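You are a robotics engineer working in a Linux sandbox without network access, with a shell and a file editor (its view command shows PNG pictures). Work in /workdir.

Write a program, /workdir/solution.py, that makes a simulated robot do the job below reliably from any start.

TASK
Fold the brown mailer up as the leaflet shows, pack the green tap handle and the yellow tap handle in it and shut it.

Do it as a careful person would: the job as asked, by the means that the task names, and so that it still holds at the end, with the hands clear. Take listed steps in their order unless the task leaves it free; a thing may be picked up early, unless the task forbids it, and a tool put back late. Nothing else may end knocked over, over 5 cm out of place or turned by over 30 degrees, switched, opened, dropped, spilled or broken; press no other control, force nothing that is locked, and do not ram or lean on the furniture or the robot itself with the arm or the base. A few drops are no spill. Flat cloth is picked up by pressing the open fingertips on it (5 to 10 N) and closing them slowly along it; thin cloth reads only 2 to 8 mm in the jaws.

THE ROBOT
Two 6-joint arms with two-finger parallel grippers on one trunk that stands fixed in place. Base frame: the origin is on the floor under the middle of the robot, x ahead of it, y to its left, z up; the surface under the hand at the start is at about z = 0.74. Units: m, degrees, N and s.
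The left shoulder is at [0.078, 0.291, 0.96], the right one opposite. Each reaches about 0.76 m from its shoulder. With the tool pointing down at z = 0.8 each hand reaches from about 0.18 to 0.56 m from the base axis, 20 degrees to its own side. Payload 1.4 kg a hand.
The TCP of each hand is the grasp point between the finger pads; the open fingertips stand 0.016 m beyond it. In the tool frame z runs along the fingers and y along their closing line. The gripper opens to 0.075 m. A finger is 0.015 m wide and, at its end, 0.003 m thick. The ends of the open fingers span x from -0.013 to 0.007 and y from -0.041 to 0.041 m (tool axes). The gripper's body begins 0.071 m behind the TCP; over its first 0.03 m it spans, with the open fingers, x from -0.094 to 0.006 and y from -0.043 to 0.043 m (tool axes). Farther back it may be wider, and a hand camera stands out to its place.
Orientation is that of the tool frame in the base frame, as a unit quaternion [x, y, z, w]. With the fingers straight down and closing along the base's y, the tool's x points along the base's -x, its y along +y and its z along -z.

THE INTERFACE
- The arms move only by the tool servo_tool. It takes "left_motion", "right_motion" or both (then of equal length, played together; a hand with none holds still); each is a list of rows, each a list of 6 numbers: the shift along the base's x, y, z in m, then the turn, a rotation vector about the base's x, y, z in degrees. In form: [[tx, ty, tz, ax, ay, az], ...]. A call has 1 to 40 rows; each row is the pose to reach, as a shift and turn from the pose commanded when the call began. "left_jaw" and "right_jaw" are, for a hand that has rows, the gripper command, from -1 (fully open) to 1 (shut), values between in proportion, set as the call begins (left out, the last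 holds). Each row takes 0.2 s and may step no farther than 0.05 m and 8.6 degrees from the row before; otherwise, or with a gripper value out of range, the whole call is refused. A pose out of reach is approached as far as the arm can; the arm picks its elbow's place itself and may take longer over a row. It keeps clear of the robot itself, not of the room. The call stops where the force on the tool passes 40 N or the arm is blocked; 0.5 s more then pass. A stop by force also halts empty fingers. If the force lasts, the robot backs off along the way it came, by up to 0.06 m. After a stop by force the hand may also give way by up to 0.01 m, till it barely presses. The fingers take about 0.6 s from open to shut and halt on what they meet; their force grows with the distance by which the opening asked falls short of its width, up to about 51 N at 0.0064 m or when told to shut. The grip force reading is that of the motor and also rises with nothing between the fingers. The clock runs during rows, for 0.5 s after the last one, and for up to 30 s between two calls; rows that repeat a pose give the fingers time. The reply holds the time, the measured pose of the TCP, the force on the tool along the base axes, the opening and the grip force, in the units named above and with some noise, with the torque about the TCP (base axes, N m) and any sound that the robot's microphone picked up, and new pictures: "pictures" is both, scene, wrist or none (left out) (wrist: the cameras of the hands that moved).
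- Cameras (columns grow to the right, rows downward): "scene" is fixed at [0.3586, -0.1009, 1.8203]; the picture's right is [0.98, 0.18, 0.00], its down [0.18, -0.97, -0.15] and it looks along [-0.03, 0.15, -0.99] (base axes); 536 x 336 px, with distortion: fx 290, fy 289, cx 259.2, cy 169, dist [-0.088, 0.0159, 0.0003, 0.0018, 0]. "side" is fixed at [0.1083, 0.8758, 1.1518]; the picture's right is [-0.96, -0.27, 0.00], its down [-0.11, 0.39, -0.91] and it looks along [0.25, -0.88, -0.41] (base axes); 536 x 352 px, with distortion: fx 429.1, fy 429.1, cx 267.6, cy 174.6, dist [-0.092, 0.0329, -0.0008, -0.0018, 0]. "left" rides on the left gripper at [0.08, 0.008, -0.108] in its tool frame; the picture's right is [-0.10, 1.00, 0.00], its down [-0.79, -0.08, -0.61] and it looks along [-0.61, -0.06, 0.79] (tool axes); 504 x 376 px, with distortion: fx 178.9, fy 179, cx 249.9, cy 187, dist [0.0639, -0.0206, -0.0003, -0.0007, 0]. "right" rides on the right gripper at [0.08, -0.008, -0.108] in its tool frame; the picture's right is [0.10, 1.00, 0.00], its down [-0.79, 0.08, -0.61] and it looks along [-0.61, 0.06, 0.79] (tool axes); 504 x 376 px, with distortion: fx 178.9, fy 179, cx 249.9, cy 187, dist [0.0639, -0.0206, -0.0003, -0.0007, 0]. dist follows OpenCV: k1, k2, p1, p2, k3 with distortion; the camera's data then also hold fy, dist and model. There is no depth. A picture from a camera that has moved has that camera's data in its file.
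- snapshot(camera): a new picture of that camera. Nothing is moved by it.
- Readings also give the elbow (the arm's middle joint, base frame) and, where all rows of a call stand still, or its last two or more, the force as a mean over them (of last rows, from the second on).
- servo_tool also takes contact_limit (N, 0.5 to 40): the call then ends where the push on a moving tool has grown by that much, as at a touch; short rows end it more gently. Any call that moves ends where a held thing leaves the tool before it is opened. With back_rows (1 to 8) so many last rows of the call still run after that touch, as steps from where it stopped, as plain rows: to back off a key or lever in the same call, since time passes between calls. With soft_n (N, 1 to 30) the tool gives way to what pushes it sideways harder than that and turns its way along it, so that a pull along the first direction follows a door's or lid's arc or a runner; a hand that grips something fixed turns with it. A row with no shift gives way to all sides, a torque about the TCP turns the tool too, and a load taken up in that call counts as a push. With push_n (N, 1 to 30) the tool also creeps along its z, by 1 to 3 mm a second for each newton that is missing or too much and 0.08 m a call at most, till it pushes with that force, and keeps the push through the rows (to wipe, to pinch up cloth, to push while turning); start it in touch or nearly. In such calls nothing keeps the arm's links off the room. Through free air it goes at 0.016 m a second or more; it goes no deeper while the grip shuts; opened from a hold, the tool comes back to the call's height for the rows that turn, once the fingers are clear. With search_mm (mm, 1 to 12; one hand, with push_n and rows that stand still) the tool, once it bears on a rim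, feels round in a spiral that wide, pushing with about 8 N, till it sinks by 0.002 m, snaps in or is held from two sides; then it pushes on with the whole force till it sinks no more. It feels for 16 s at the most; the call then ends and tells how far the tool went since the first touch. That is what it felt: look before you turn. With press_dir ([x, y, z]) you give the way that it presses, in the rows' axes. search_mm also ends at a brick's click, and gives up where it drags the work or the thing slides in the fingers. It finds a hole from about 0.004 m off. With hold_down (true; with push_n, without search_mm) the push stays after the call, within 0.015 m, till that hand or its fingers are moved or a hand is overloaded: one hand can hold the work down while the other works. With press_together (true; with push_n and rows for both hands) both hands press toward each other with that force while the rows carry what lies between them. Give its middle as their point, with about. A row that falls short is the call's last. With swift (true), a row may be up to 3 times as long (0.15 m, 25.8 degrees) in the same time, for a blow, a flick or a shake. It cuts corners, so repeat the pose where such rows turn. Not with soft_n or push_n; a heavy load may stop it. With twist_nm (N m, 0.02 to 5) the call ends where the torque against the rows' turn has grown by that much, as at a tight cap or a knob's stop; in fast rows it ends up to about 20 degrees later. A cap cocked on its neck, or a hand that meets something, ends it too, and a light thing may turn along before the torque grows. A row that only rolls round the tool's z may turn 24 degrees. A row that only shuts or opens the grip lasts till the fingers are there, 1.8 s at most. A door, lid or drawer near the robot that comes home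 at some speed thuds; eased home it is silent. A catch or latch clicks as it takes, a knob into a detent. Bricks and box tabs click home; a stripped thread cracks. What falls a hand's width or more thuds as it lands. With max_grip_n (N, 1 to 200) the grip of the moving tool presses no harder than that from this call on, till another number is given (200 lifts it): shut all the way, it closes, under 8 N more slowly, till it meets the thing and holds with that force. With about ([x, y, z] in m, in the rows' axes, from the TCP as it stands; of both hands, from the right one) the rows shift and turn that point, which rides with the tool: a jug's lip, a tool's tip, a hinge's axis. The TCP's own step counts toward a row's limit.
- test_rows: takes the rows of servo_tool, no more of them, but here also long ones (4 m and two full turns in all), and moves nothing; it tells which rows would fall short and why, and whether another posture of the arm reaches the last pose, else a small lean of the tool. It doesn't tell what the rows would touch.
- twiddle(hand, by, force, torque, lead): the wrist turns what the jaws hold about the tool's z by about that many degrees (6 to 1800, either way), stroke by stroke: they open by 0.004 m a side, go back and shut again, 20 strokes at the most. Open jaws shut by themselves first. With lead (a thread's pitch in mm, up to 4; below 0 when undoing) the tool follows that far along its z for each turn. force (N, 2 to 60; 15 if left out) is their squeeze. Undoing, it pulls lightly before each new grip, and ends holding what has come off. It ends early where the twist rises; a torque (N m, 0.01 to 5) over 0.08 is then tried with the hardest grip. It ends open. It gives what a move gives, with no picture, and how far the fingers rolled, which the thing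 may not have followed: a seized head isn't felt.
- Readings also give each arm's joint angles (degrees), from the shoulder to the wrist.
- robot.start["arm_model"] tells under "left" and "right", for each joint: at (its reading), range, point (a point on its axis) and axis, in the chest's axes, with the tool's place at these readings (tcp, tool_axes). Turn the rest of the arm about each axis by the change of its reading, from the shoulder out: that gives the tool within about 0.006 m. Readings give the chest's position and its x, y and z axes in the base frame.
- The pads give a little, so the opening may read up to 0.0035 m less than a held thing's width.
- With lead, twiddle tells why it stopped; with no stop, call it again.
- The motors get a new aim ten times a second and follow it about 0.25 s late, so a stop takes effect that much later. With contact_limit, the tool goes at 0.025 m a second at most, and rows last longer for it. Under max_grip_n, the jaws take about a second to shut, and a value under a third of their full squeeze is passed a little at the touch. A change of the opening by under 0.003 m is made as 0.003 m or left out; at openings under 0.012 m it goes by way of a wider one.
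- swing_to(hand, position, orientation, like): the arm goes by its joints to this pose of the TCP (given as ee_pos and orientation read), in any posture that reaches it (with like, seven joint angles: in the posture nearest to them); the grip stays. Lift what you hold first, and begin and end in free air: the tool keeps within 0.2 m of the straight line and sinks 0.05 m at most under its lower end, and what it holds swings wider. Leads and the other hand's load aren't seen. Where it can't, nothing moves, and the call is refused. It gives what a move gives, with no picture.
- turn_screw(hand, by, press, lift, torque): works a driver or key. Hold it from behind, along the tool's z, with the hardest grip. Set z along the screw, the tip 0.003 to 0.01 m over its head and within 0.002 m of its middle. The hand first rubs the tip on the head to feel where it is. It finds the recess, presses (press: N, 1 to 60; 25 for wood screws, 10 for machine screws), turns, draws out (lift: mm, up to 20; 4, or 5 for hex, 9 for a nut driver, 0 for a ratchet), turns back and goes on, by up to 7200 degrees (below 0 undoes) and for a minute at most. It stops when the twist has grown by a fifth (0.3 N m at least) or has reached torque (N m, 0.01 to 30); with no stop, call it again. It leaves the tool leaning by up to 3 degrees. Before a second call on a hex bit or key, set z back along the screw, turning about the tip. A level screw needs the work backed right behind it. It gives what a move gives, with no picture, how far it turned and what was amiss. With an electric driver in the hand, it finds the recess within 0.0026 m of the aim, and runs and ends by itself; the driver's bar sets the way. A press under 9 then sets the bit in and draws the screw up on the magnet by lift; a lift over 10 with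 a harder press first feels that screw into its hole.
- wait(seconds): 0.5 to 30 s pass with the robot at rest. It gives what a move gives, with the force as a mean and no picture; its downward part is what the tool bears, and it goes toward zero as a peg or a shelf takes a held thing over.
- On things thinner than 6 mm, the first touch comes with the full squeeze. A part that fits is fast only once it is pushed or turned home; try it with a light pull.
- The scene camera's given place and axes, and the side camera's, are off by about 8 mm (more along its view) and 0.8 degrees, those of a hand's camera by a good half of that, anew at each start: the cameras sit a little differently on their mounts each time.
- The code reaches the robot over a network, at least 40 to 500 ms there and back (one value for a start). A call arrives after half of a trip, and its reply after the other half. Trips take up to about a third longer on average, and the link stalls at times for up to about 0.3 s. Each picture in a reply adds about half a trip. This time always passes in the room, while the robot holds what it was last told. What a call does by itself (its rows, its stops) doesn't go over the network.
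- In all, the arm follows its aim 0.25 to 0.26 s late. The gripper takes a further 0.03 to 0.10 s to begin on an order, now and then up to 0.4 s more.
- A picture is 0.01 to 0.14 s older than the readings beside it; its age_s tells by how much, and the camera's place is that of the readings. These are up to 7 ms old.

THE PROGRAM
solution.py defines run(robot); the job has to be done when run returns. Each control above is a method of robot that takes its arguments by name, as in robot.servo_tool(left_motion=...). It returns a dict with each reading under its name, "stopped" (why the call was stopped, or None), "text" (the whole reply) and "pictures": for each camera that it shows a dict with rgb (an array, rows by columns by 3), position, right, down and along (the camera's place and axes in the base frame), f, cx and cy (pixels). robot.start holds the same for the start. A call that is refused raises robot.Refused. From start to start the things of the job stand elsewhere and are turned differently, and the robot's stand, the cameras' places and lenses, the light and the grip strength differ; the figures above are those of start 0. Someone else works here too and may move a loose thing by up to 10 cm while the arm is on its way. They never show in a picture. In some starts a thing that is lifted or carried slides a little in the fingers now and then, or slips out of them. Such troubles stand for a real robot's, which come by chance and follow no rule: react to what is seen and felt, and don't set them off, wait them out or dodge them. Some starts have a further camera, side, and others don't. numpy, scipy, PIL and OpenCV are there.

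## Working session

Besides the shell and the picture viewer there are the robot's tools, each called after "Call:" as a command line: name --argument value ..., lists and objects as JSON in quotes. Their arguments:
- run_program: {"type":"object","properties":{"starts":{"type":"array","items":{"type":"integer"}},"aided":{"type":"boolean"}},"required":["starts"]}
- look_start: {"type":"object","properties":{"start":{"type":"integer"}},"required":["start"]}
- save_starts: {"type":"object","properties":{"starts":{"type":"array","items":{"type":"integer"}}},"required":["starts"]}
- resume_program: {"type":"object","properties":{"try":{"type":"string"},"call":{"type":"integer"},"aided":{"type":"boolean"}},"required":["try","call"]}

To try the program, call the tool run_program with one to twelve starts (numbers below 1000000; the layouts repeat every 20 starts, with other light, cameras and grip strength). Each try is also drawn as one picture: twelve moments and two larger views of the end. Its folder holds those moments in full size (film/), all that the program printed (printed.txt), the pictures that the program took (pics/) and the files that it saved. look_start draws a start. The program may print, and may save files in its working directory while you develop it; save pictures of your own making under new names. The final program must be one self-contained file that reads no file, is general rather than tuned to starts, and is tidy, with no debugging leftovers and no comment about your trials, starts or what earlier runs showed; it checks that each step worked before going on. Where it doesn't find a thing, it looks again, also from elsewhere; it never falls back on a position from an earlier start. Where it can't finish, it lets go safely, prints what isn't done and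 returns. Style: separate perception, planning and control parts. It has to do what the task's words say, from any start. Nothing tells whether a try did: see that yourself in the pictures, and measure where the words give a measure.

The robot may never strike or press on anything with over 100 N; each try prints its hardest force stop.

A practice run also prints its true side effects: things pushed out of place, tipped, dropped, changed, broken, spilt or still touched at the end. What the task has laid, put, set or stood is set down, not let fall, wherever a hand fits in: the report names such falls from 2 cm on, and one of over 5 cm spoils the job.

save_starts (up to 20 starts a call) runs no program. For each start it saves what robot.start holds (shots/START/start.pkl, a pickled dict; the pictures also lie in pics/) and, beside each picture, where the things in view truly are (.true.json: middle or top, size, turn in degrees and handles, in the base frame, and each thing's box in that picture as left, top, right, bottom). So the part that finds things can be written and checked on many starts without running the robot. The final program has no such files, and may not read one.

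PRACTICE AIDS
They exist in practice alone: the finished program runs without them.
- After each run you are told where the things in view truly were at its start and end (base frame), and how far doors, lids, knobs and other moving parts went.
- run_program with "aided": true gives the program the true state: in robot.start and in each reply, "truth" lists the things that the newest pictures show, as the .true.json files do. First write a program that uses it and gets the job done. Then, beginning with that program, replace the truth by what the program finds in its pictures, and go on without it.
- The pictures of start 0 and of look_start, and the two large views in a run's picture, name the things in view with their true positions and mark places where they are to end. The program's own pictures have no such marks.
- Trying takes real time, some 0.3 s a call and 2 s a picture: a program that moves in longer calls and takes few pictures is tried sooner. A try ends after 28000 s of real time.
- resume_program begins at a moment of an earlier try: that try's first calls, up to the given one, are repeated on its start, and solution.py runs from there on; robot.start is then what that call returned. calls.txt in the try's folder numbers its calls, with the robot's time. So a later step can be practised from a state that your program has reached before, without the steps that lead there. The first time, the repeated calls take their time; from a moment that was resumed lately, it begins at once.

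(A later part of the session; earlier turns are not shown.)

```bash
cd /workdir; cat src/58_job.py
```

```text
class Job(Bench):
    """The steps of the job."""

    def find_things(self):
        self.rig.move({hand: [aside(hand)] for hand in HANDS}, jaws=dict.fromkeys(HANDS, JAW_SPAN), free=True)
        self.leaflet = None
        self.place = self.search("the mailer", HANDS, lambda view: find_blank(view, (400, 0, 0), (260, 300, 180)), 0.2)

        def leaflet(view):
            view.hide([carry(self.place, points) for points in PANEL_POINTS.values()], 2)
            return find_leaflet(view)

        self.leaflet = self.search("the leaflet", HANDS, leaflet, 0.4)
        for colour in HANDLES:
            place, fit = find_handle(self.look("scene"), colour)
            if fit > 0.25:
                self.handles[colour] = place

    def calibrate(self):
        """Measures the errors of the arms and the cameras by looking at the flat blank."""
        self.find_things()
        before = self.place
        middle = planar(np.clip(self.place[0, 3], 320, 400), np.clip(self.place[1, 3], -60, 60), 0)
        views = {hand: [] for hand in HANDS}
        for hand in HANDS:
            for look in CALIBRATION_LOOKS:
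                try:
                    self.travel(hand, middle @ MIRROR[hand] @ look @ MIRROR[hand])
                except Unreachable:
                    continue
                views[hand].append(self.rig.look(hand))
            self.step_aside(hand)
        scene = self.rig.look("scene")
        after = find_blank(scene, place_of(before), (120, 120, 30))[0]
        if np.linalg.norm((place_of(after) - place_of(before)) * [1, 1, 4]) > 20:
            raise Trouble("the mailer has been moved")
        offsets, mounts, self.place = calibrate_arms(self.rig.arms, views, self.place)
        for hand, arm in self.rig.arms.items():
            arm.chain, arm.mount = arm.nominal.corrected(offsets[hand]), mounts[hand]
        self.rig.scene = calibrate_fixed(scene, self.place)
        self.rig.calibrated = True
        correction = self.place @ inverse(after)
        self.leaflet = correction @ self.leaflet
        self.handles = {colour: correction @ place for colour, place in self.handles.items()}

    # ---- the handles ----

    def plan_carry(self, colour, goals):
        """A grasp, and the places by which the handle goes from where it lies to the end of one of the goals."""
        hand, place = HANDLES[colour], self.handles[colour]
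        router = self.router(hand, JAW_SPAN, carry(self.leaflet, LEAFLET_POINTS))
        for grasp in handle_grasps():
            for way in sorted((way for goal in goals for way in carrying(place, goal)), key=turning):
                tools = [shifted(place @ grasp, HOVER), place @ grasp] + [stop @ grasp for stop in way]
                if router.allows(self.rig.arms[hand].q, tools + [shifted(tools[-1], HOVER)]):
                    return grasp, way
        raise Trouble(f"the {colour} handle is out of reach")

    def pick(self, colour, goals):
        """Takes hold of a handle, after a last look at it from just above."""
        hand = HANDLES[colour]
        arm = self.rig.arms[hand]
        for _ in range(5):
            self.locate(colour)
            grasp, way = self.plan_carry(colour, goals)
            tool = self.handles[colour] @ grasp
            if row_count(arm.target, shifted(tool, HOVER), 20, 10) == 1:
                break
            self.travel(hand, shifted(tool, HOVER), JAW_SPAN)
        self.rig.move({hand: [shifted(tool, 28 * UP)]}, jaws={hand: JAW_SPAN}, free=True)
        self.rig.settle(hand)
        self.rig.move({hand: [tool]}, speed=8)
        self.pinch(hand, f"the {colour} handle", HANDLE_WIDTH - 7, HANDLE_WIDTH + 5)
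        return grasp, way

    def regauge(self, colour, grasp):
        """The grasp as the hand's camera shows it: a handle may slide in the fingers."""
        hand = HANDLES[colour]
        held = self.rig.arms[hand].pose @ inverse(grasp)
        view, lying = self.rig.look(hand), planar(*place_of(held))
        view.pose = lying @ inverse(held) @ view.pose
        place, fit = find_handle(view, colour, lying[:3, 3], 90)
        slid = place_of(inverse(lying) @ place)
        return shifted(grasp, (-slid[0], 0, 0)) if fit > 0.33 and abs(slid[2]) < 20 else grasp

    def move_handle(self, colour, goals, release):
        """Carries a handle low over the table, sets it down and lets go by opening the fingers so wide."""
        hand = HANDLES[colour]
        grasp, way = self.pick(colour, goals)
        self.laden.add(hand)
        for stops, speed in ((way[:1], 8), (way[1:12], 20), (way[12:-1], 20), (way[-2:-1], 8)):
            self.rig.move({hand: [stop @ grasp for stop in stops]}, speed=speed)
            if self.rig.arms[hand].opening < HANDLE_WIDTH / 2:
                raise Trouble(f"the {colour} handle has slipped out of the fingers")
            self.handles[colour] = planar(*place_of(stops[-1]))
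            grasp = self.regauge(colour, grasp)
        self.rig.settle(hand)
        self.rig.move({hand: [way[-1] @ grasp]}, speed=8)
        self.rig.grip(hand, release)
        self.laden.remove(hand)
        self.rig.move({hand: [shifted(way[-1] @ grasp, way[-1][:3, :3] @ HOVER)]}, speed=12)
        self.locate(colour)

    def parked(self, colour):
        return colour in self.handles and np.all(
            np.abs(carry(self.handles[colour], HANDLE_POINTS)[:, :2] - berths(HANDLES[colour])[0][-1][:2, 3]) < (110, 45))

    def packed(self, colour):
        return np.all(np.abs(carry(inverse(self.place) @ self.handles[colour], HANDLE_POINTS)[:, :2]) < (64, 100))

    def park_handles(self):
        """Lays the handles beside the room that the folding needs."""
        for colour, hand in HANDLES.items():
            if not self.parked(colour):
                self.move_handle(colour, berths(hand), JAW_SPAN)
                self.step_aside(hand)
            if not self.parked(colour):
                raise Trouble(f"the {colour} handle is not where it was to be laid")

    def pack_handles(self):
        for colour, hand in HANDLES.items():
            self.survey(hand)
            self.locate(colour)
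            if not self.packed(colour):
                self.step_aside(*HANDS)
                self.move_handle(colour, packings(hand, self.place), HANDLE_WIDTH + 7)
                self.survey(hand)
            if not self.packed(colour):
                raise Trouble(f"the {colour} handle is not in the box")

    # ---- moving the mailer ----

    def room_to_leaflet(self):
        """The least x of the leaflet's foot straight ahead of the robot."""
        foot = carry(self.leaflet, LEAFLET_POINTS[LEAFLET_POINTS[:, 2] == 0])
        return foot[np.argsort(np.abs(foot[:, 1]))[:20], 0].min()

    def slide(self, x, yaw, leeway):
        """Slides the mailer to straight ahead of the robot, with its lid pointing away, to within so many mm."""
        flat = self.folds["back"] < 10
        for _ in range(12):
            now = place_of(self.place)
            ahead = x if abs(now[2]) < 45 else max(x, self.room_to_leaflet() - BLANK_END - 35)
            goal = planar(ahead, 0 if flat else now[1], yaw)
            if np.linalg.norm((goal - self.place)[:2, 3] * [1, 0.5]) < leeway and abs(now[2] - yaw) < 0.28 * leeway:
                return
            paths, end = sliding(self.place, goal, flat)
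            for hand, path in paths.items():
                self.travel(hand, shifted(path[0].pose, 70 * UP), 0)
            self.rig.move({hand: [shifted(path[0].pose, 8 * UP)] for hand, path in paths.items()}, free=True)
            self.rig.settle(*HANDS)
            self.rig.move({hand: [path[0].pose, *path[:2]] for hand, path in paths.items()}, speed=4)
            self.rig.follow({hand: path[2:-1] + [Step(path[-2].pose, path[0].push)] * 4 for hand, path in paths.items()},
                            speed=15, most=3, rows=3, gain=(0.8, 0.8, 0))
            self.rig.move({hand: [path[-1], path[-1].pose, shifted(path[-1].pose, 70 * UP)]
                           for hand, path in paths.items()}, speed=12)
            self.place = end
            self.look_out("left")
            self.survey("right")
        raise Trouble("the mailer does not follow the fingertips")

    def square_blank(self, leeway=8):
        self.slide(np.clip(self.room_to_leaflet() - BLANK_END - 14, 312, 345), -2.5, leeway)

    def push_out(self, leeway=8):
        """With its lid raised, the mailer has room farther from the robot."""
        self.slide(min(self.room_to_leaflet() - 168, 426), 0, leeway)

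    # ---- folding ----

    def flick(self, hand, flap):
        """Bends a flat flap up by pushing on its edge with a fingertip, so that it stays a little raised."""
        def nail():
            return carry(self.local(hand, measured=True), (5, JAW_SPAN / 2, TIP_Z)) - [0, flap.edge, 0]

        self.approach(hand, flap.nail(20, 40), JAW_SPAN)
        self.go(hand, [flap.nail(8, 12)], free=True)
        self.rig.settle(hand)
        self.go(hand, [flap.nail(8, -2), flap.nail(8, -2, (0, 0, -2))], speed=3)
        bite, arc = flap.flick(nail()[2])
        self.go(hand, bite, speed=3)
        self.go(hand, arc, speed=3)
        _, beyond, z = nail()
        self.go(hand, [flap.nail(beyond + 3, z + 2), flap.nail(10, z + 8)], speed=8)

    def scoop(self, hand, flap, what):
        """Gets the lower finger under a raised flap and pinches it."""
        far, near, level, under = flap.scooping(*flap.rim(hand, self.folds))
        self.approach(hand, far, flap.opening)
        self.go(hand, [near], speed=15, free=True)
        self.rig.settle(hand)
        self.go(hand, [level], speed=4, free=True)
        self.rig.settle(hand)
        self.go(hand, [under, flap.grasp], speed=4)
        self.pinch(hand, what)

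    def crease_walls(self):
        """Swings the blank up by a wing, first at the front wall's crease and then at the back wall's."""
        worker, holder = "right", "left"
        self.square_blank(leeway=30)
        self.hold(holder, "lid")
        self.survey(worker)
        if self.folds["right wing"] < 10:
            self.flick(worker, WING)
            self.survey(worker, {"right wing": 22})
            self.require("right wing", 8)
        self.scoop(worker, WING, "a wing")
        self.survey(holder, {"right wing": 40})
        if self.folds["front"] < 12:
            self.hold(holder, "front wall")
            grasp = self.local(worker)
            self.go(worker, swinging(grasp, FRONT_X, range(5, 71, 5), 1.5) + swinging(grasp, FRONT_X, range(65, 29, -5)),
                    speed=12)
            self.let_go(holder)
            self.go(worker, swinging(grasp, FRONT_X, range(25, -1, -5)), speed=12)
            self.survey(holder, {"front": 28})
            self.require("front", 12)
        self.hold(holder, "floor's front")
        self.survey()
        grasp = self.local(worker)
        self.go(worker, swinging(grasp, BACK_X, range(5, 71, 5), 2.2) + swinging(grasp, BACK_X, range(65, 31, -5)),
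                speed=8)
        self.rig.grip(worker, 40)
        self.withdraw(worker, back=55)
        self.survey(worker, {"back": 27, "lid": 0, "right wing": 27})
        self.require("back", 12)

    def raise_back_wall(self):
        """Bends the back wall far over, so that it springs back to upright. The holder bends the lid away."""
        worker, holder = "right", "left"
        self.hold(holder, "floor's front")
        under, up, down, over, back = back_wall_moves(np.clip(self.folds["back"] + 0.65 * self.folds["lid"] - 2, 18, 30))
        self.approach(worker, under[0], 0)
        self.go(worker, under, speed=15)
        self.go(worker, up, speed=12)
        self.go(worker, down, speed=8)
        self.follow(worker, over)
        (out, _, spin), point, _, _ = HOLDS["floor's front"]
        for lean in (2, -12):
            self.go(holder, [touching((out, lean, spin), np.array([*point, CARD]), force=16)], spin=3)
        self.go(worker, back, speed=6)
        self.withdraw(worker, (15, 10, 0), (22, 80, 10), speed=10)
        self.look_out(holder)
        self.survey(worker, {"back": 78, "lid": -40})
        self.require("back", 62)

    def raise_front_wall(self):
        worker, holder = "right", "left"
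        self.push_out()
        self.hold(holder, "floor's back")
        self.survey(worker)
        behind, over, back = front_wall_moves(self.folds["front"])
        self.approach(worker, shifted(behind.pose, (0, 30, 70)), 0)
        self.go(worker, [behind], free=True)
        self.follow(worker, over)
        self.go(worker, back, speed=8)
        self.withdraw(worker, (0, 10, 50))
        self.look_out(holder)
        self.survey(worker, {"front": 78})
        self.require("front", 62)

    def fold_ears(self, wall):
        for worker in ("right", "left"):
            ear = f"{worker} {wall} ear"
            if self.folds[ear] < 70:
                self.look_out(worker)
                self.hold(OTHER[worker], "floor's side")
                self.survey(worker)
                behind, fold, back = ear_moves(wall, self.folds[wall])
                self.approach(worker, shifted(behind.pose, (0, 35, 10)), 0)
                self.rig.settle(worker)
                self.go(worker, [behind], speed=12, free=True)
                self.follow(worker, fold, speed=6, most=2, rows=3)
                self.go(worker, back, speed=8)
                self.withdraw(worker, (0, 50, 25))
                self.survey(worker, {ear: 87, wall: self.folds[wall] - 3})
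                self.require(ear, 70)

    def fold_back_ears(self):
        self.fold_ears("back")

    def fold_front_ears(self):
        self.push_out(leeway=30)
        self.fold_ears("front")

    def raise_side(self, hand):
        """Bends a side's outer wall up, so that it stays half raised."""
        top, outer = f"{hand} top", f"{hand} outer"
        if SIDE_FLAP.rim(hand, self.folds)[1] < 12:
            self.flick(hand, SIDE_FLAP)
            self.survey(hand, {top: 25, f"{hand} inner": 2})
            self.require(top, 8)
        self.scoop(hand, SIDE_FLAP, "a side wall")
        self.go(hand, SIDE_FLAP.raising(), speed=10)
        self.rig.grip(hand, 40)
        self.withdraw(hand, (0, 50, 0), back=45)
        self.survey(hand, {outer: 36, top: 27})
        self.require(outer, 25)

    def press_ears(self, hand):
        """Presses on the ears on the hand's side and draws them together, which sets the front and back walls upright."""
        walls = np.array([self.folds["front"], self.folds["back"]])
        opening, above = on_ears(*walls, clear=60)
        self.approach(hand, above, opening)
        self.go(hand, [on_ears(*walls, clear=12)[1]], free=True)
        self.rig.settle(hand)
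        self.go(hand, [on_ears(*walls, 2)[1], on_ears(*walls, 10)[1]], speed=3)
        self.holds[hand] = "ears"
        for share, inset in ((0.25, 0), (0.5, 1), (0.75, 2), (1, 3)):
            opening, step = on_ears(*(walls + share * (90 - walls)), 15, inset=inset)
            self.go(hand, [step], opening, speed=3)
        for inset in (6, 9, None):
            self.survey(None, {"front": 87, "back": 87})
            walls = self.folds["front"], self.folds["back"]
            if inset is None or min(walls) > 86 or max(walls) > 90.3:
                break
            opening, step = on_ears(90, 90, 15, inset=inset)
            self.go(hand, [step], opening, speed=3)
        self.require("front", 83)
        self.require("back", 83)

    def roll_side(self, hand):
        """Pushes the outer wall up, rolls the inner wall over the ears and presses its tab home."""
        arm, clicks = self.rig.arms[hand], self.rig.clicks
        behind = SIDE_FLAP.behind(35, clear=6)
        self.approach(hand, shifted(behind.pose, (0, 50, 10)), 0)
        self.rig.settle(hand)
        self.go(hand, [behind] + [SIDE_FLAP.behind(angle, 2) for angle in range(44, 93, 8)], speed=8)
        for opening, step in SIDE_FLAP.rolling():
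            self.go(hand, [step], opening, speed=6)
        for _ in range(4):
            self.go(hand, [SIDE_FLAP.astride(10, 28)], 0, speed=6, max_grip_n=200)
            self.rig.grip(hand, 0)
            if arm.opening < 10:
                tool = self.local(hand, measured=True)
                self.go(hand, [tool, Step(tool, -14 * UP)])
                self.rig.grip(hand, 0, max_grip_n=6)
                self.go(hand, [Step(tool, -14 * UP)])
                self.go(hand, [self.local(hand, measured=True)])
            if self.rig.clicks > clicks:
                break
            self.rig.grip(hand, arm.opening + 5)
        else:
            raise Trouble(f"the tab of the {hand} wall does not click home")
        self.rig.grip(hand, 0, max_grip_n=200)
        self.go(hand, [Step(self.local(hand), -10 * UP)])
        self.holds[hand] = "side wall"
        self.locked |= {name for name in BOX if name.startswith((hand, *(("front", "back") if self.locked else ())))}
        self.folds.update({name: BOX[name] for name in self.locked})

    def roll_first_side(self):
        worker, holder = "left", "right"
        if self.folds["left outer"] < 25:
            self.hold(holder, "floor's side")
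            self.raise_side(worker)
        self.look_out(worker)
        self.survey(holder)
        self.press_ears(holder)
        self.roll_side(worker)
        self.let_go(holder)

    def roll_second_side(self):
        worker, holder = "right", "left"
        self.hold_wall(holder, "side wall")
        self.survey(worker)
        if self.folds["right outer"] < 25:
            self.raise_side(worker)
        self.roll_side(worker)
        self.let_go(worker)
        self.look_out(holder)

    # ---- shutting ----

    def lead_box(self, hand, place=None):
        """Slides the box by its near wall, by default to where the other arm reaches the lid best."""
        self.hold_wall(hand, "near wall")
        grip = WALL_GRIPS["near wall"][0]
        self.go(hand, [self.local(hand)])
        self.place = planar(376, -4 * SIDE[hand], SIDE[hand]) if place is None else place
        self.follow(hand, [shifted(grip, UP)] * 3, speed=8, most=3)
        self.go(hand, [Step(grip, -10 * UP)])

    def fold_tuck(self):
        worker, holder = "left", "right"
        self.look_out(worker)
        self.survey(holder)
        self.lead_box(holder)
        self.survey(worker)
        hook, grasp, fold = tuck_moves(self.folds["lid"])
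        self.approach(worker, shifted(hook[0], (-5, 55, 15)), 50)
        self.rig.settle(worker)
        self.go(worker, hook, speed=10)
        self.go(worker, [grasp], 0, speed=10)
        self.pinch(worker, "the tuck flap")
        self.go(worker, fold, speed=10)
        self.rig.grip(worker, 40)
        self.withdraw(worker, back=60)
        self.survey(worker, {"lid": -14, "tuck": 52})
        self.require("tuck", 35)

    def fold_wing(self, hand):
        """Pushes a wing round and squeezes it flat on the lid, so that it springs back to a right angle."""
        lid = self.folds["lid"]
        self.approach(hand, drawn_back(behind_wing(lid, 0, clear=14).pose, 38), WING_OPENING)
        self.rig.settle(hand)
        self.go(hand, [behind_wing(lid, 0, clear=14), behind_wing(lid, 0)], speed=10)
        for stretch in wing_pushes(lid):
            self.follow(hand, stretch, most=3)
        for opening, depth in ((34, 8), (18, 4), (0, 3)):
            self.go(hand, [round_wing(depth)], opening, speed=6)
        self.pinch(hand, "a folded wing", 4.0, 9.0)
        self.go(hand, [behind_wing(0, 140)], WING_OPENING, speed=8)
        self.go(hand, [behind_wing(0, angle, clear=3) for angle in range(130, 69, -10)], speed=10)
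        self.withdraw(hand, back=40)
        self.survey(hand, {f"{hand} wing": 97, "lid": -1})
        self.require(f"{hand} wing", 86)

    def fold_wings(self):
        for worker in HANDS:
            holder = OTHER[worker]
            if self.folds[f"{worker} wing"] < 86:
                if holder not in self.holds:
                    self.survey(worker)
                    self.lead_box(holder)
                    self.survey()
                self.fold_wing(worker)

    def back_box(self, hand):
        """Sets the fingertips against the back wall."""
        self.approach(hand, shifted(backstop(clear=16).pose, (0, 60, 10)), 0)
        self.go(hand, [backstop(clear=12)], speed=15)
        self.rig.settle(hand)
        self.go(hand, [backstop(clear=-5)], speed=4)
        self.holds[hand] = "back wall"
        self.survey()

    def open_lid(self, hand):
        """Bends a lid that stays half shut back up."""
        lid, tuck = self.folds["lid"], self.folds["tuck"]
        self.approach(hand, drawn_back(under_tuck(lid, tuck, 12), 45), 0)
        self.rig.settle(hand)
        self.go(hand, [under_tuck(lid, tuck, 12)], speed=12)
        self.go(hand, [under_tuck(angle, tuck - 4) for angle, in between([[lid], [-28]], 6)], speed=8)
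        self.go(hand, [under_tuck(angle, tuck, 12) for angle in (-24, -16, -8, 0)], speed=8)
        self.withdraw(hand, back=55)
        self.survey(hand, {"lid": 0, "tuck": tuck - 3, "left wing": 96, "right wing": 96})
        self.require("lid", -20, 10)

    def lead_tuck_in(self, worker, holder):
        """Brings the lid half down, bends the tuck flap until it will pass behind the front wall, and leads it in."""
        stop, rest = self.local(holder), (self.folds["lid"], self.folds["tuck"])
        self.approach(worker, on_flap(*rest, clear=28), 60)
        self.go(worker, [on_flap(*rest, clear=10)], speed=12, free=True, max_grip_n=9)
        self.rig.settle(worker)
        self.follow(worker, [on_flap(*key) for key in between([(*rest, 0.3), (43, rest[1] + 17, 1.2)], 6)],
                    speed=6, most=2, rows=3)
        self.survey(None, {"lid": 43, "tuck": 63})
        self.require("lid", 32, 58)
        for key in CLASP_KEYS:
            opening, step = clasping(*key)
            paths = {worker: [self.world(worker, step)],
                     holder: [self.world(holder, Step(stop, (-max(step.push[0] - 1, 0), 0, 0)))]}
            self.rig.move(paths, speed=5, jaws={worker: opening})
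            self.rig.follow({hand: path * 2 for hand, path in paths.items()}, most=3, rows=1)
            if key[1] > 110:
                self.survey(None, {"lid": 50, "tuck": 110})
                if self.folds["tuck"] > 110:
                    break
        self.require("tuck", 105)
        self.follow(worker, [clasping(angle, *key[1:])[1] for angle in (49, 51, 53, 55, 57, 59, 61, 63, 64, 64)], most=4)
        self.survey(None, {"lid": 64})
        self.require("lid", 60)
        self.go(holder, [stop])

    def shut_lid(self):
        """One hand backs the box while the other leads the tuck flap in and presses the lid down."""
        worker, holder = "right", "left"
        if 10 < self.folds["lid"] < 60:
            self.back_box(holder)
            self.open_lid(worker)
        if self.folds["lid"] < 60:
            self.fold_wings()
            self.lead_box(holder, planar(362, 0, 0))
            self.let_go(holder)
            self.survey(worker)
            self.back_box(holder)
            self.lead_tuck_in(worker, holder)
        else:
            self.approach(worker, shifted(on_lid(self.folds["lid"], -12, 0, 60).pose, 30 * UP), 60)
        for key in PRESS_KEYS:
            if key[0] > min(self.folds["lid"] - 4, 90):
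                self.go(worker, [on_lid(*key)], key[3], speed=4)
        self.withdraw(worker, (0, 0, 80), speed=8)
        self.rig.grip(worker, JAW_SPAN, max_grip_n=200)
        self.let_go(holder)
        self.survey(worker, {"lid": 90, "tuck": 88})
        self.require("lid", 84)
        self.step_aside(*HANDS)


STEPS = [("find the things and calibrate the arms", Job.calibrate),
         ("lay the handles aside", Job.park_handles), ("square the blank up", Job.square_blank),
         ("crease the front and back walls", Job.crease_walls), ("raise the back wall", Job.raise_back_wall),
         ("fold its ears in", Job.fold_back_ears), ("raise the front wall", Job.raise_front_wall),
         ("fold its ears in", Job.fold_front_ears),
         ("roll the left wall in", Job.roll_first_side), ("roll the right wall in", Job.roll_second_side),
         ("pack the handles", Job.pack_handles), ("fold the tuck flap", Job.fold_tuck),
         ("fold the wings", Job.fold_wings), ("shut the lid", Job.shut_lid)]

TRIES = 6


def persist(job, what, step):
    """Does a step. After a mishap the hands let go, and it is taken up again from what the pictures show."""
    for attempt in range(1, TRIES + 1):
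        try:
            if attempt > 1 and job.rig.calibrated:
                job.take_stock()
            step(job)
            return True
        except (Trouble, job.rig.robot.Refused) as trouble:
            print(f"Try {attempt} to {what}: {trouble}.")
            with suppress(Trouble, job.rig.robot.Refused):
                job.release()
    return False


def run(robot):
    job = Job(Rig(robot))
    for number, (what, step) in enumerate(STEPS):
        if not persist(job, what, step):
            print("Not done: " + "; ".join(what for what, _ in STEPS[number:]) + ".")
            return
    print("The mailer is folded, packed and shut.")
```

```bash
cd /workdir; cat src/47_moves.py
```

```text
# Moves at the mailer are planned in its frame for the left hand, and mirrored for the right one.
MIRROR = {"left": np.eye(4), "right": np.diag([1.0, -1.0, 1.0, 1.0])}
BOX = {"back": 90.0, "front": 90.0, **{f"{hand} {name}": angle for hand in HANDS for name, angle in (
    ("outer", 90.0), ("top", 83.0), ("inner", 97.0), ("front ear", 90.0), ("back ear", 90.0))}}


def leaning(out, back=0.0, spin=0.0):
    """Axes of a tool that points down, is spun (90 puts its camera outboard) and leans outward and to the lid."""
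    return rotation([-out, back, 0]) @ rotation([0, 0, -spin]) @ DOWN


def touching(lean, point, direction=-UP, force=0.0, clear=0.0):
    """The step at which shut fingers push on a surface at this point, or stand clear of it."""
    matrix, direction = leaning(*lean), unit(direction)
    lead = np.abs(direction @ matrix[:, :2]) @ [5.5, 2.3] + clear
    return Step(placed(matrix, point - direction * lead), direction * force)


def pushing(panel, folds, spot, lean, force=0.0, clear=0.0):
    """The step at which shut fingers push on a panel's outer face, at a spot of the flat blank."""
    t = panel_poses(folds)[panel]
    return touching(lean, carry(t, [*spot, 0]), t[:3, 2], force, clear)


def aside(hand):
    """A pose in the base frame in which a hand is out of the way."""
    return placed(leaning(0, 0, 20 * SIDE[hand]), (280, 520 * SIDE[hand], TABLE_Z + 220))


def searching(hand):
    """Poses in the base frame from which a hand's camera sees its side of the table."""
    return [placed(leaning(0, -25), (x, y * SIDE[hand], TABLE_Z + 230)) for x, y in ((400, 420), (400, 180), (290, 300))]


def lookout(hand, place):
    """A pose in the base frame from which a hand's camera sees all of the mailer."""
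    return placed(leaning(25 * SIDE[hand]),
                  (np.clip(place[0, 3] + 30, 340, 450), np.clip(place[1, 3], -60, 60) + 170 * SIDE[hand], TABLE_Z + 175))


# Looks at the flat blank: the lean, then the place of the fingertips.
CALIBRATION_LOOKS = [placed(leaning(*look[:3]), look[3:]) for look in (
    (25, 0, 0, 30, 170, 175), (0, -25, -20, 60, 130, 110), (5, -10, 0, 30, 190, 75), (45, -10, 0, 50, 170, 75),
    (35, 20, 30, 70, 90, 90), (0, -5, 50, 40, 30, 100), (30, -30, 85, 0, 60, 85), (10, 0, 100, 60, 90, 120),
    (40, 0, 90, 20, 40, 100), (35, 0, -50, 40, 100, 120))]

# Ways to hold the mailer down: the lean, the spot, the force and the opening.
HOLDS = {"lid": ((40, 0, 90), (160, 15), 20, JAW_SPAN), "front wall": ((28, 0, 90), (-84, 10), 16, 0),
         "floor's front": ((30, -20, 90), (-32, -10), 18, 0), "floor's back": ((25, -5, 90), (24, 20), 18, 0),
         "floor's side": ((35, 0, 90), (0, 55), 18, 0)}


# Strips of card far apart, which fingertips can push by either edge: the middle, and the way from there to an edge.
SIDE_STRIPS = np.array([[(0, 205, 0), (49.7, 0, 0)], [(0, -205, 0), (49.7, 0, 0)]])
END_STRIPS = np.array([[(235, 0, 0), (0, 91.2, 0)], [(-77, 0, 0), (0, 148.7, 0)]])


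def pushing_spots(motion, flat, across):
    """Two spots at the card's edge, each after the one beside it at which the fingertip comes down.
    In the notches beside the wings, the fingertips cage the flat blank."""
    if flat and not across:
        return np.array([[(120, 135 * s, 0), (114, 113 * s, 0)] for s in (1, -1)])
    middles, halves = (END_STRIPS if across else SIDE_STRIPS).swapaxes(0, 1)
    speeds = ((carry(motion, middles) - middles) * unit(halves)).sum(axis=1)
    edges = halves * np.where(speeds + 0.4 * speeds[::-1] > 0, -1, 1)[:, None]
    return np.stack([middles + edges + 11 * unit(edges), middles + edges], axis=1)


def sliding(place, goal, flat):
    """Steps in the base frame for both hands, which push the card toward a goal by its edges; where it ends.
    The first step and the last one are beside the card."""
    start, change = place_of(place), place_of(goal) - place_of(place)
    change[2] = np.clip(wrap(change[2]), -40, 40)
    across = abs(cos(start[2] + change[2] / 2)) < 0.7
    places = [planar(*(start + share * change))
              for share in np.linspace(0, 1, int((np.linalg.norm(change[:2]) + 2.5 * abs(change[2])) / 7) + 3)]
    spots = pushing_spots(inverse(places[0]) @ places[1], flat, across)
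    paths = {}
    for (hand, side), (beside, spot) in zip(SIDE.items(), sorted(spots, key=lambda s: -carry(place, s[1])[1])):
        points = np.array([carry(place, beside), *(carry(t, spot) for t in places), carry(places[-1], beside)])
        turns = [wrap(2 * (yaw_of(t) + 90 * across)) / 2 for t in (place, *places, places[-1])]
        back = -np.clip((points[:, 0].max() - 400) / 6, 0, 32)
        ways = np.diff(points, axis=0, prepend=points[:1])
        paths[hand] = [Step(touching(((14 if flat and not across else 6) * side, back, 90 * side - turn), point).pose,
                            1.2 * way / max(np.linalg.norm(way), 1.5) - 2.5 * UP)
                       for point, turn, way in zip(points, np.unwrap(turns, period=180), ways)]
    return paths, places[-1]


class Flap:
    """A flat flap that a fingertip flicks up by its edge, so that the fingers can then scoop it up."""

    def __init__(self, panel, edge, flick_x, flick_lean, scoop_x, scoop_lean, scoop_opening, scoop_height, scoop_depth):
        self.panel, self.edge, self.flick_x, self.flick_lean = panel, edge, flick_x, flick_lean
        self.scoop_x, self.scoop_lean, self.opening = scoop_x, scoop_lean, scoop_opening
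        self.height, self.depth = scoop_height, scoop_depth

    def nail(self, beyond, z, push=(0, 0, 0)):
        """The open hand with its outboard fingertip so far beyond the edge."""
        return Step(placed(leaning(*self.flick_lean), (self.flick_x, self.edge + beyond, z), JAW_SPAN / 2, 5), push)

    def rim(self, hand, folds):
        """How far out and how high the flap's edge is."""
        return np.abs(carry(panel_poses(folds)[f"{hand} {self.panel}"], (self.scoop_x, self.edge * SIDE[hand], 0))[1:])

    def scooping(self, y, z):
        """Poses of the leaning hand that take the edge between its fingers."""
        low = max(self.height, z - 0.55 * self.opening * sin(self.scoop_lean[0]))
        return [placed(leaning(*self.scoop_lean), (self.scoop_x, y + beyond, low + above), self.opening / 2)
                for beyond, above in ((26, 27), (20, 9), (16, 0), (-self.depth, 0))]


class Wing(Flap):
    def __init__(self):
        super().__init__("wing", 144.0, 169, (12, -16), 169, (50, 0), 30, 3, 8)
        self.grasp = placed(leaning(50), (self.scoop_x, WING_Y + 28 * cos(40), CARD / 2 + 28 * sin(40)))

    def flick(self, z):
        length = self.edge - WING_Y
        arc = [self.nail((length - 3) * cos(a) - length, z + length * sin(a), (0, 0.12 * a - 12, 0))
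               for a in range(4, 41, 4)]
        return [self.nail(-4, z, (0, -3, -4)), self.nail(-3, z, (0, -12, -6))], arc


class SideFlap(Flap):
    """The outer wall, its top and the inner wall of one side."""

    def __init__(self):
        super().__init__("inner", RIM_Y, -26, (14, -18), -8, (50, -12), 36, 5, 14)
        self.grasp = self.held(4, 38)

    def flick(self, z):
        arc = [self.nail(59 * cos(a) - 61, z + 59 * sin(a), (0, -force * cos(0.7 * a), -force * sin(0.7 * a)))
               for a, force in between([(3, 10), (15, 9), (60, 5), (88, 5)], 4)]
        return [self.nail(-4, z, (0, -3, -4)), self.nail(-3, z, (0, -10, -6))], arc

    def held(self, outer, top):
        """The fingers pinch the inner wall."""
        t = panel_poses({"left outer": outer, "left top": top})["left inner"]
        return placed(leaning(min(90 - outer - top, 50), -12), carry(t, (self.scoop_x, INNER_Y + 34, CARD / 2)))

    def raising(self):
        return ([self.held(*key) for key in between([(8, 37), (50, 30), (92, 8)], 6)]
                + [self.held(*key) for key in between([(86, 10), (50, 25)], 6)])

    def behind(self, outer, force=0.0, clear=0.0):
        """Shut fingers push on the outer wall."""
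        return pushing("left outer", {"left outer": outer}, (self.scoop_x, OUTER_Y + 52), (56, -12, 0), force, clear)

    def rolling(self):
        """Openings and steps with which the inboard finger rolls the inner wall over, while the other one
        keeps the outer wall up."""
        for rolled, outer, reach, lean, opening, force in (
                (28, 90, 8, 56, 26, 1), (36, 90, 25, 54, 44, 1.5), (50, 91, 42, 50, 60, 2), (58, 92, 43, 42, 60, 2.5),
                (72, 91, 42, 32, 57, 2.5), (90, 90, 42, 18, 54, 2.5), (103, 90, 42, 10, 51, 3),
                (116, 90, 42, 5, 48, 3), (128, 90, 42, 2, 43, 3), (140, 90, 42, 0, 38, 3)):
            top = min(0.77 * rolled, 90)
            t = panel_poses({"left outer": outer, "left top": top, "left inner": rolled - top})["left inner"]
            yield opening, Step(placed(leaning(lean, 0.15 * lean - 20), carry(t, (self.scoop_x, INNER_Y + reach, -1.2)),
                                       -opening / 2 - 1.15), t[:3, 2] * force)
        for opening, z in ((28, 24), (19, 22)):
            yield opening, Step(self.astride(opening, z))

    def astride(self, opening, z):
        return placed(leaning(0, -20), (self.scoop_x, 105 - opening / 2, z))


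WING, SIDE_FLAP = Wing(), SideFlap()


def swinging(grasp, crease, angles, force=0.0):
    """Steps with which a hand that holds the wing swings all beyond the front or the back crease up."""
    return [Step(turn_about(np.array([crease, 0, CARD / 2]), (0, -a, 0)) @ grasp,
                 np.array([-sin(a), 0, cos(a)]) * force * min(a / 15, 1)) for a in angles]


def wall_steps(wall, keys, spacing=5):
    """Steps that push on a wall. A key: angle, way up the wall, y, lean (three numbers), force, clearance."""
    x, way = (BACK_X, 1) if wall == "back" else (FRONT_X, -1)
    return [pushing(wall, {wall: k[0]}, (x + way * k[1], k[2]), k[3:6], *k[6:]) for k in between(keys, spacing)]


def back_wall_moves(angle):
    """Under the raised lid, up with it, down along its back to the wall, over with that, and back."""
    under = (angle, 178, 72, 66, -18, 16, 0, 10)
    return (wall_steps("back", [(angle, 178, 175, 62, -18, 16, 0, 10), under]),
            wall_steps("back", [under, (40, 178, 72, 66, -12, 12, 0.3, 8), (70, 178, 72, 62, 0, 12, 1.4, 4),
                                (110, 178, 74, 42, 22, 32, 1.4, 0)]),
            wall_steps("back", [(110, r, 89 - r / 12, 40, 26, 33, 250 / r, 0) for r in (150, 120, 95, 75, 57)]),
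            wall_steps("back", [(110, 57, 84, 40, 26, 33, 4.5, 0), (120, 57, 84, 37, 26, 35, 7, 0),
                                (156, 56, 84, 30, 30, 35, 10, 0)], 4),
            wall_steps("back", [(146, 54, 84, 34, 30, 35, 5, 0), (125, 52, 84, 56, 24, 30, 2, 0),
                                (100, 52, 84, 72, 12, 20, 0, 0)], 4))


def front_wall_moves(angle):
    """To behind the front wall, up and over with it, and back."""
    keys = [(angle, 52, 62, 22, -34, 80, 0, 12), (60, 50, 62, 18, -38, 82, 3.5, 3), (90, 50, 62, 22, -34, 82, 5, 0),
            (156, 50, 76, 35, -20, 88, 5.5, 0)]
    return (wall_steps("front", [(angle, 70, 62, 22, -34, 80, 0, 14)])[0],
            wall_steps("front", keys[:1] + [key for key in keys[1:] if key[0] > angle + 10]),
            wall_steps("front", [(156, 50, 76, 35, -20, 88, 2, 0), (110, 50, 72, 28, -28, 85, 1, 0),
                                 (68, 50, 66, 22, -34, 82, 0, 0)]))


# Keys for folding an ear in: its angle, the lean (three numbers), the force.
EAR_KEYS = {"back": [(-10, 54, 14, 24, 0.3), (30, 56, 8, 22, 1.3), (60, 54, -10, 22, 1.4), (90, 49, -20, 35, 1.4),
                     (125, 42, -24, 68, 1.5), (170, 26, -28, 95, 1.7)],
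            "front": [(0, 28, -32, 92, 0.3), (30, 42, -28, 112, 1.3), (60, 49, -20, 120, 1.4), (90, 48, 0, 105, 1.4),
                      (125, 45, 6, 80, 1.5), (170, 28, 12, 82, 1.7)]}


def ear_moves(wall, angle):
    """To behind the ear of a wall that stands at this angle, round with it, and back.
    The fingertips push low down, so that the wall does not rise and jam the ear on the side's flap."""
    def on_ear(ear, *lean, force=0.0, clear=0.0):
        spot = (BACK_X + 14 if wall == "back" else FRONT_X - 14, EAR_Y + 36)
        return pushing(f"left {wall} ear", {wall: angle + 4 * cos(ear), f"left {wall} ear": ear}, spot, lean, force, clear)

    keys = EAR_KEYS[wall]
    return (on_ear(*keys[0][:4], clear=16), [on_ear(*key[:4], force=key[4]) for key in between(keys, 8)],
            [on_ear(*key[:4]) for key in between(keys[:2:-1] + [(65, *keys[3][1:])], 8)])


def on_ears(front, back, force=0.0, clear=0.0, inset=0.0):
    """The opening and the step with which the heels of the fingers lie on the top edges of the two ears on the
    hand's own side, when the walls stand at these angles."""
    up, out = 51.0 - 0.55 * inset, 36.0 + 0.84 * inset
    (a, z_a), (b, z_b) = ((BACK_X + up * cos(w) - out * sin(w), up * sin(w) + out * cos(w)) for w in (front, back))
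    position = ((b - a) / 2 + 0.25 * force, EAR_Y, (z_a + z_b) / 2 + CARD / 2 + clear)
    return a + b - 2, Step(placed(leaning(44, 0, -90), position, along=-17) @ pose(None, (0, 0, 14)), -force * UP)


# Ways to hold the box by a wall: the pose, and the most that the wall reads in the jaws.
WALL_GRIPS = {"near wall": (placed(leaning(16, 0, 90), (FRONT_X, 36, 46)), 4.5),
              "side wall": (SIDE_FLAP.astride(10, 28), 11.0)}


def lid_panels(lid, tuck=0.0):
    return panel_poses({**BOX, "lid": lid, "tuck": tuck})


def on_tuck(lid, tuck, lag=0.0, x=246, clear=-CARD / 2, opening=0.0):
    """The hand at the tuck flap's side edge: it pinches it or, when open, has the rear finger behind it."""
    t = lid_panels(lid, tuck)["tuck"]
    matrix = rotation([0, -lag, 0]) @ t[:3, :3] @ axes((-cos(62), -sin(62), 0), (-sin(62), cos(62), 0))
    return placed(matrix, carry(t, (x, 62, -clear)), opening / 2 * np.sign(matrix[0, 1]))


def tuck_moves(lid):
    """To behind the tuck flap, up with the lid, and round with the flap and back."""
    hooks = [(lid, 8 - lid, 14)] + [key for key in ((-30, 36, 0), (-10, 12, 0), (0, 4, 0)) if key[0] > lid]
    return ([on_tuck(angle, 0, lag, 240, clear, 50) for angle, lag, clear in hooks], on_tuck(-5, 0, 4),
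            [on_tuck(*key) for key in ((-12, 20), (-20, 45), (-28, 70), (-34, 95), (-38, 112), (-25, 88), (-10, 70),
                                       (12, 50), (0, 50), (-10, 52))])


WING_OPENING = 54.0
WING_AXES = axes((-cos(54), -sin(54), 0), (sin(54), -cos(54), 0))


def behind_wing(lid, wing, force=0.0, clear=0.0):
    """The front finger of the open hand pushes on a wing of the upright lid."""
    t, normal = lid_panels(lid)["lid"], np.array([0, -sin(wing), cos(wing)])
    point = np.array([154, WING_Y + 39 * cos(wing), CARD / 2 + 39 * sin(wing)])
    return Step(t @ placed(WING_AXES, point - normal * (4 + clear) - UP * (WING_OPENING / 2 + 1.2)),
                t[:3, :3] @ normal * force)


def wing_pushes(lid):
    """Stretches of steps that take a wing round. The lid gives way to the push, first forward and then back."""
    return [[behind_wing(np.interp(angle, [0, 25, 60, 90, 145], [lid, 12, 12, 3, -7]), angle, min(1 + angle / 45, 3.2))
             for angle in (end - 20, end - 10, end)] for end in (30, 60, 90, 120, 145)]


def round_wing(depth):
    """The fingers stand on both sides of the lid and the folded wing."""
    return lid_panels(0)["lid"] @ placed(WING_AXES, (154, WING_Y - 32, depth))


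def backstop(force=0.0, clear=0.0):
    return pushing("back", BOX, (BACK_X + 42, 20), (46, 20, 25), force, clear)


CREASE_STIFFNESS = 3.2
TUCK_REST = 52.0
# Keys for leading the tuck flap in: the lid's angle, the flap's, and the fingertips' ways from the crease between them.
CLASP_KEYS = [(46, 76, 46, 24), (46, 92, 42, 27), (46, 104, 38, 29), (46, 112, 35, 31), (47, 119, 33, 31),
              (47, 126, 32, 31), (47, 132, 31, 31)]
# Keys for pressing the lid down: its angle, the hand's lean, the force and the opening.
PRESS_KEYS = [(66, -30, 3.5, 44), (69, -22, 4, 49), (73, -15, 4.5, 55), (80, -12, 5, 60), (91, -8, 9, 60)]


def lid_spot(panel, way, lid, tuck=0.0):
    return carry(lid_panels(lid, tuck)[panel], (TUCK_X + way, -16, 0))


def over_lid(lean):
    return rotation([0, lean, 0]) @ leaning(18, 0, 90)


def on_flap(lid, tuck, force=0.0, clear=0.0):
    """The front fingertip of the open hand pushes on the tuck flap, which brings the lid down."""
    matrix = over_lid(-14)
    inward = lid_panels(lid, tuck)["tuck"][:3, 2]
    return Step(placed(matrix, lid_spot("tuck", 41, lid, tuck) - clear * inward, -31 * np.sign(matrix[0, 1])),
                force * inward)


def under_tuck(lid, tuck, clear=0.0):
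    """Shut fingers reach under the tuck flap from the side."""
    return placed(leaning(65, np.interp(lid, [5, 52], [-40, -20]), 45),
                  carry(lid_panels(lid, tuck)["tuck"], (246, 70, CARD + 6 + clear)))


def on_lid(lid, lean, force, opening):
    """The rear fingertip of the open hand presses the lid down."""
    matrix = over_lid(lean)
    return Step(placed(matrix, lid_spot("lid", -30, lid), opening / 2 * np.sign(matrix[0, 1])), -force * UP)


def clasping(lid, tuck, on_flap, on_top):
    """The opening and the step with which the rear fingertip holds the lid and the front one bends the tuck flap."""
    panels, length = lid_panels(lid, tuck), TUCK_X - LID_X
    front, rear = lid_spot("tuck", on_flap, lid, tuck), lid_spot("lid", -on_top, lid)
    bending = CREASE_STIFFNESS * (tuck - TUCK_REST) / on_flap
    holding = (CREASE_STIFFNESS * (0.42 * lid + 7) - bending * (on_flap + length * cos(tuck))) / (length - on_top)
    x, _, z = rear - front
    return np.hypot(x, z), Step(placed(over_lid(-np.degrees(np.arctan2(z, x))), (front + rear) / 2),
                                bending * panels["tuck"][:3, 2] + max(holding, 0) * panels["lid"][:3, 2])


HOVER = 78 * UP
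CARRY_HEIGHT = 14.0


def handle_grasps():
    """Poses of the tool in a handle's frame, the upright ones first. The fingers' heels stay off the handle."""
    return [placed(rotation([roll, 0, 0]) @ rotation([0, 0, flip]) @ rotation([0, pitch, 0]) @ DOWN, (12, 0, 5))
            for pitch in (0, -12, 12, -24, -36, -48) for roll in (0, 8, -8)[:1 if pitch > -20 else 3]
            for flip in (0, 180)]


def berths(hand):
    """Ways to end with a handle beside the room that the folding needs."""
    return [[planar(400, 415 * SIDE[hand], yaw, TABLE_Z + z) for z in (CARRY_HEIGHT, 0)] for yaw in (0, 180)]


def packings(hand, box):
    """Ways to end with a handle in the box: from beside it, up, over the side wall and down along a long wall."""
    x, tilt = (22, 9) if hand == "left" else (-16, -7)
    ways = []
    for yaw in (90, -90):
        inside = pose(rotation([0, -tilt, 0]), (x, 0, CARD + 2)) @ planar(0, 0, yaw, 0)
        ways.append([box @ place for place in (planar(-10, 225 * SIDE[hand], yaw, CARRY_HEIGHT),
                                               planar(-10, 225 * SIDE[hand], yaw, 82),
                                               shifted(inside, inside[:3, :3] @ HOVER), inside)])
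    return ways


def carrying(place, goal):
    """Ways for a handle from its place to a goal: lifted a little and turned one way round or the other."""
    start, change = place_of(place), place_of(goal[0]) - place_of(place)
    for turn in (wrap(change[2]), wrap(change[2]) - 360 * np.sign(wrap(change[2]))):
        yield [planar(*(start + share * np.r_[change[:2], turn]), TABLE_Z + CARRY_HEIGHT)
               for share in np.linspace(0, 1, 12, endpoint=False)] + goal


def turning(way):
    return np.abs(wrap(np.diff([yaw_of(stop) for stop in way]))).sum()
```

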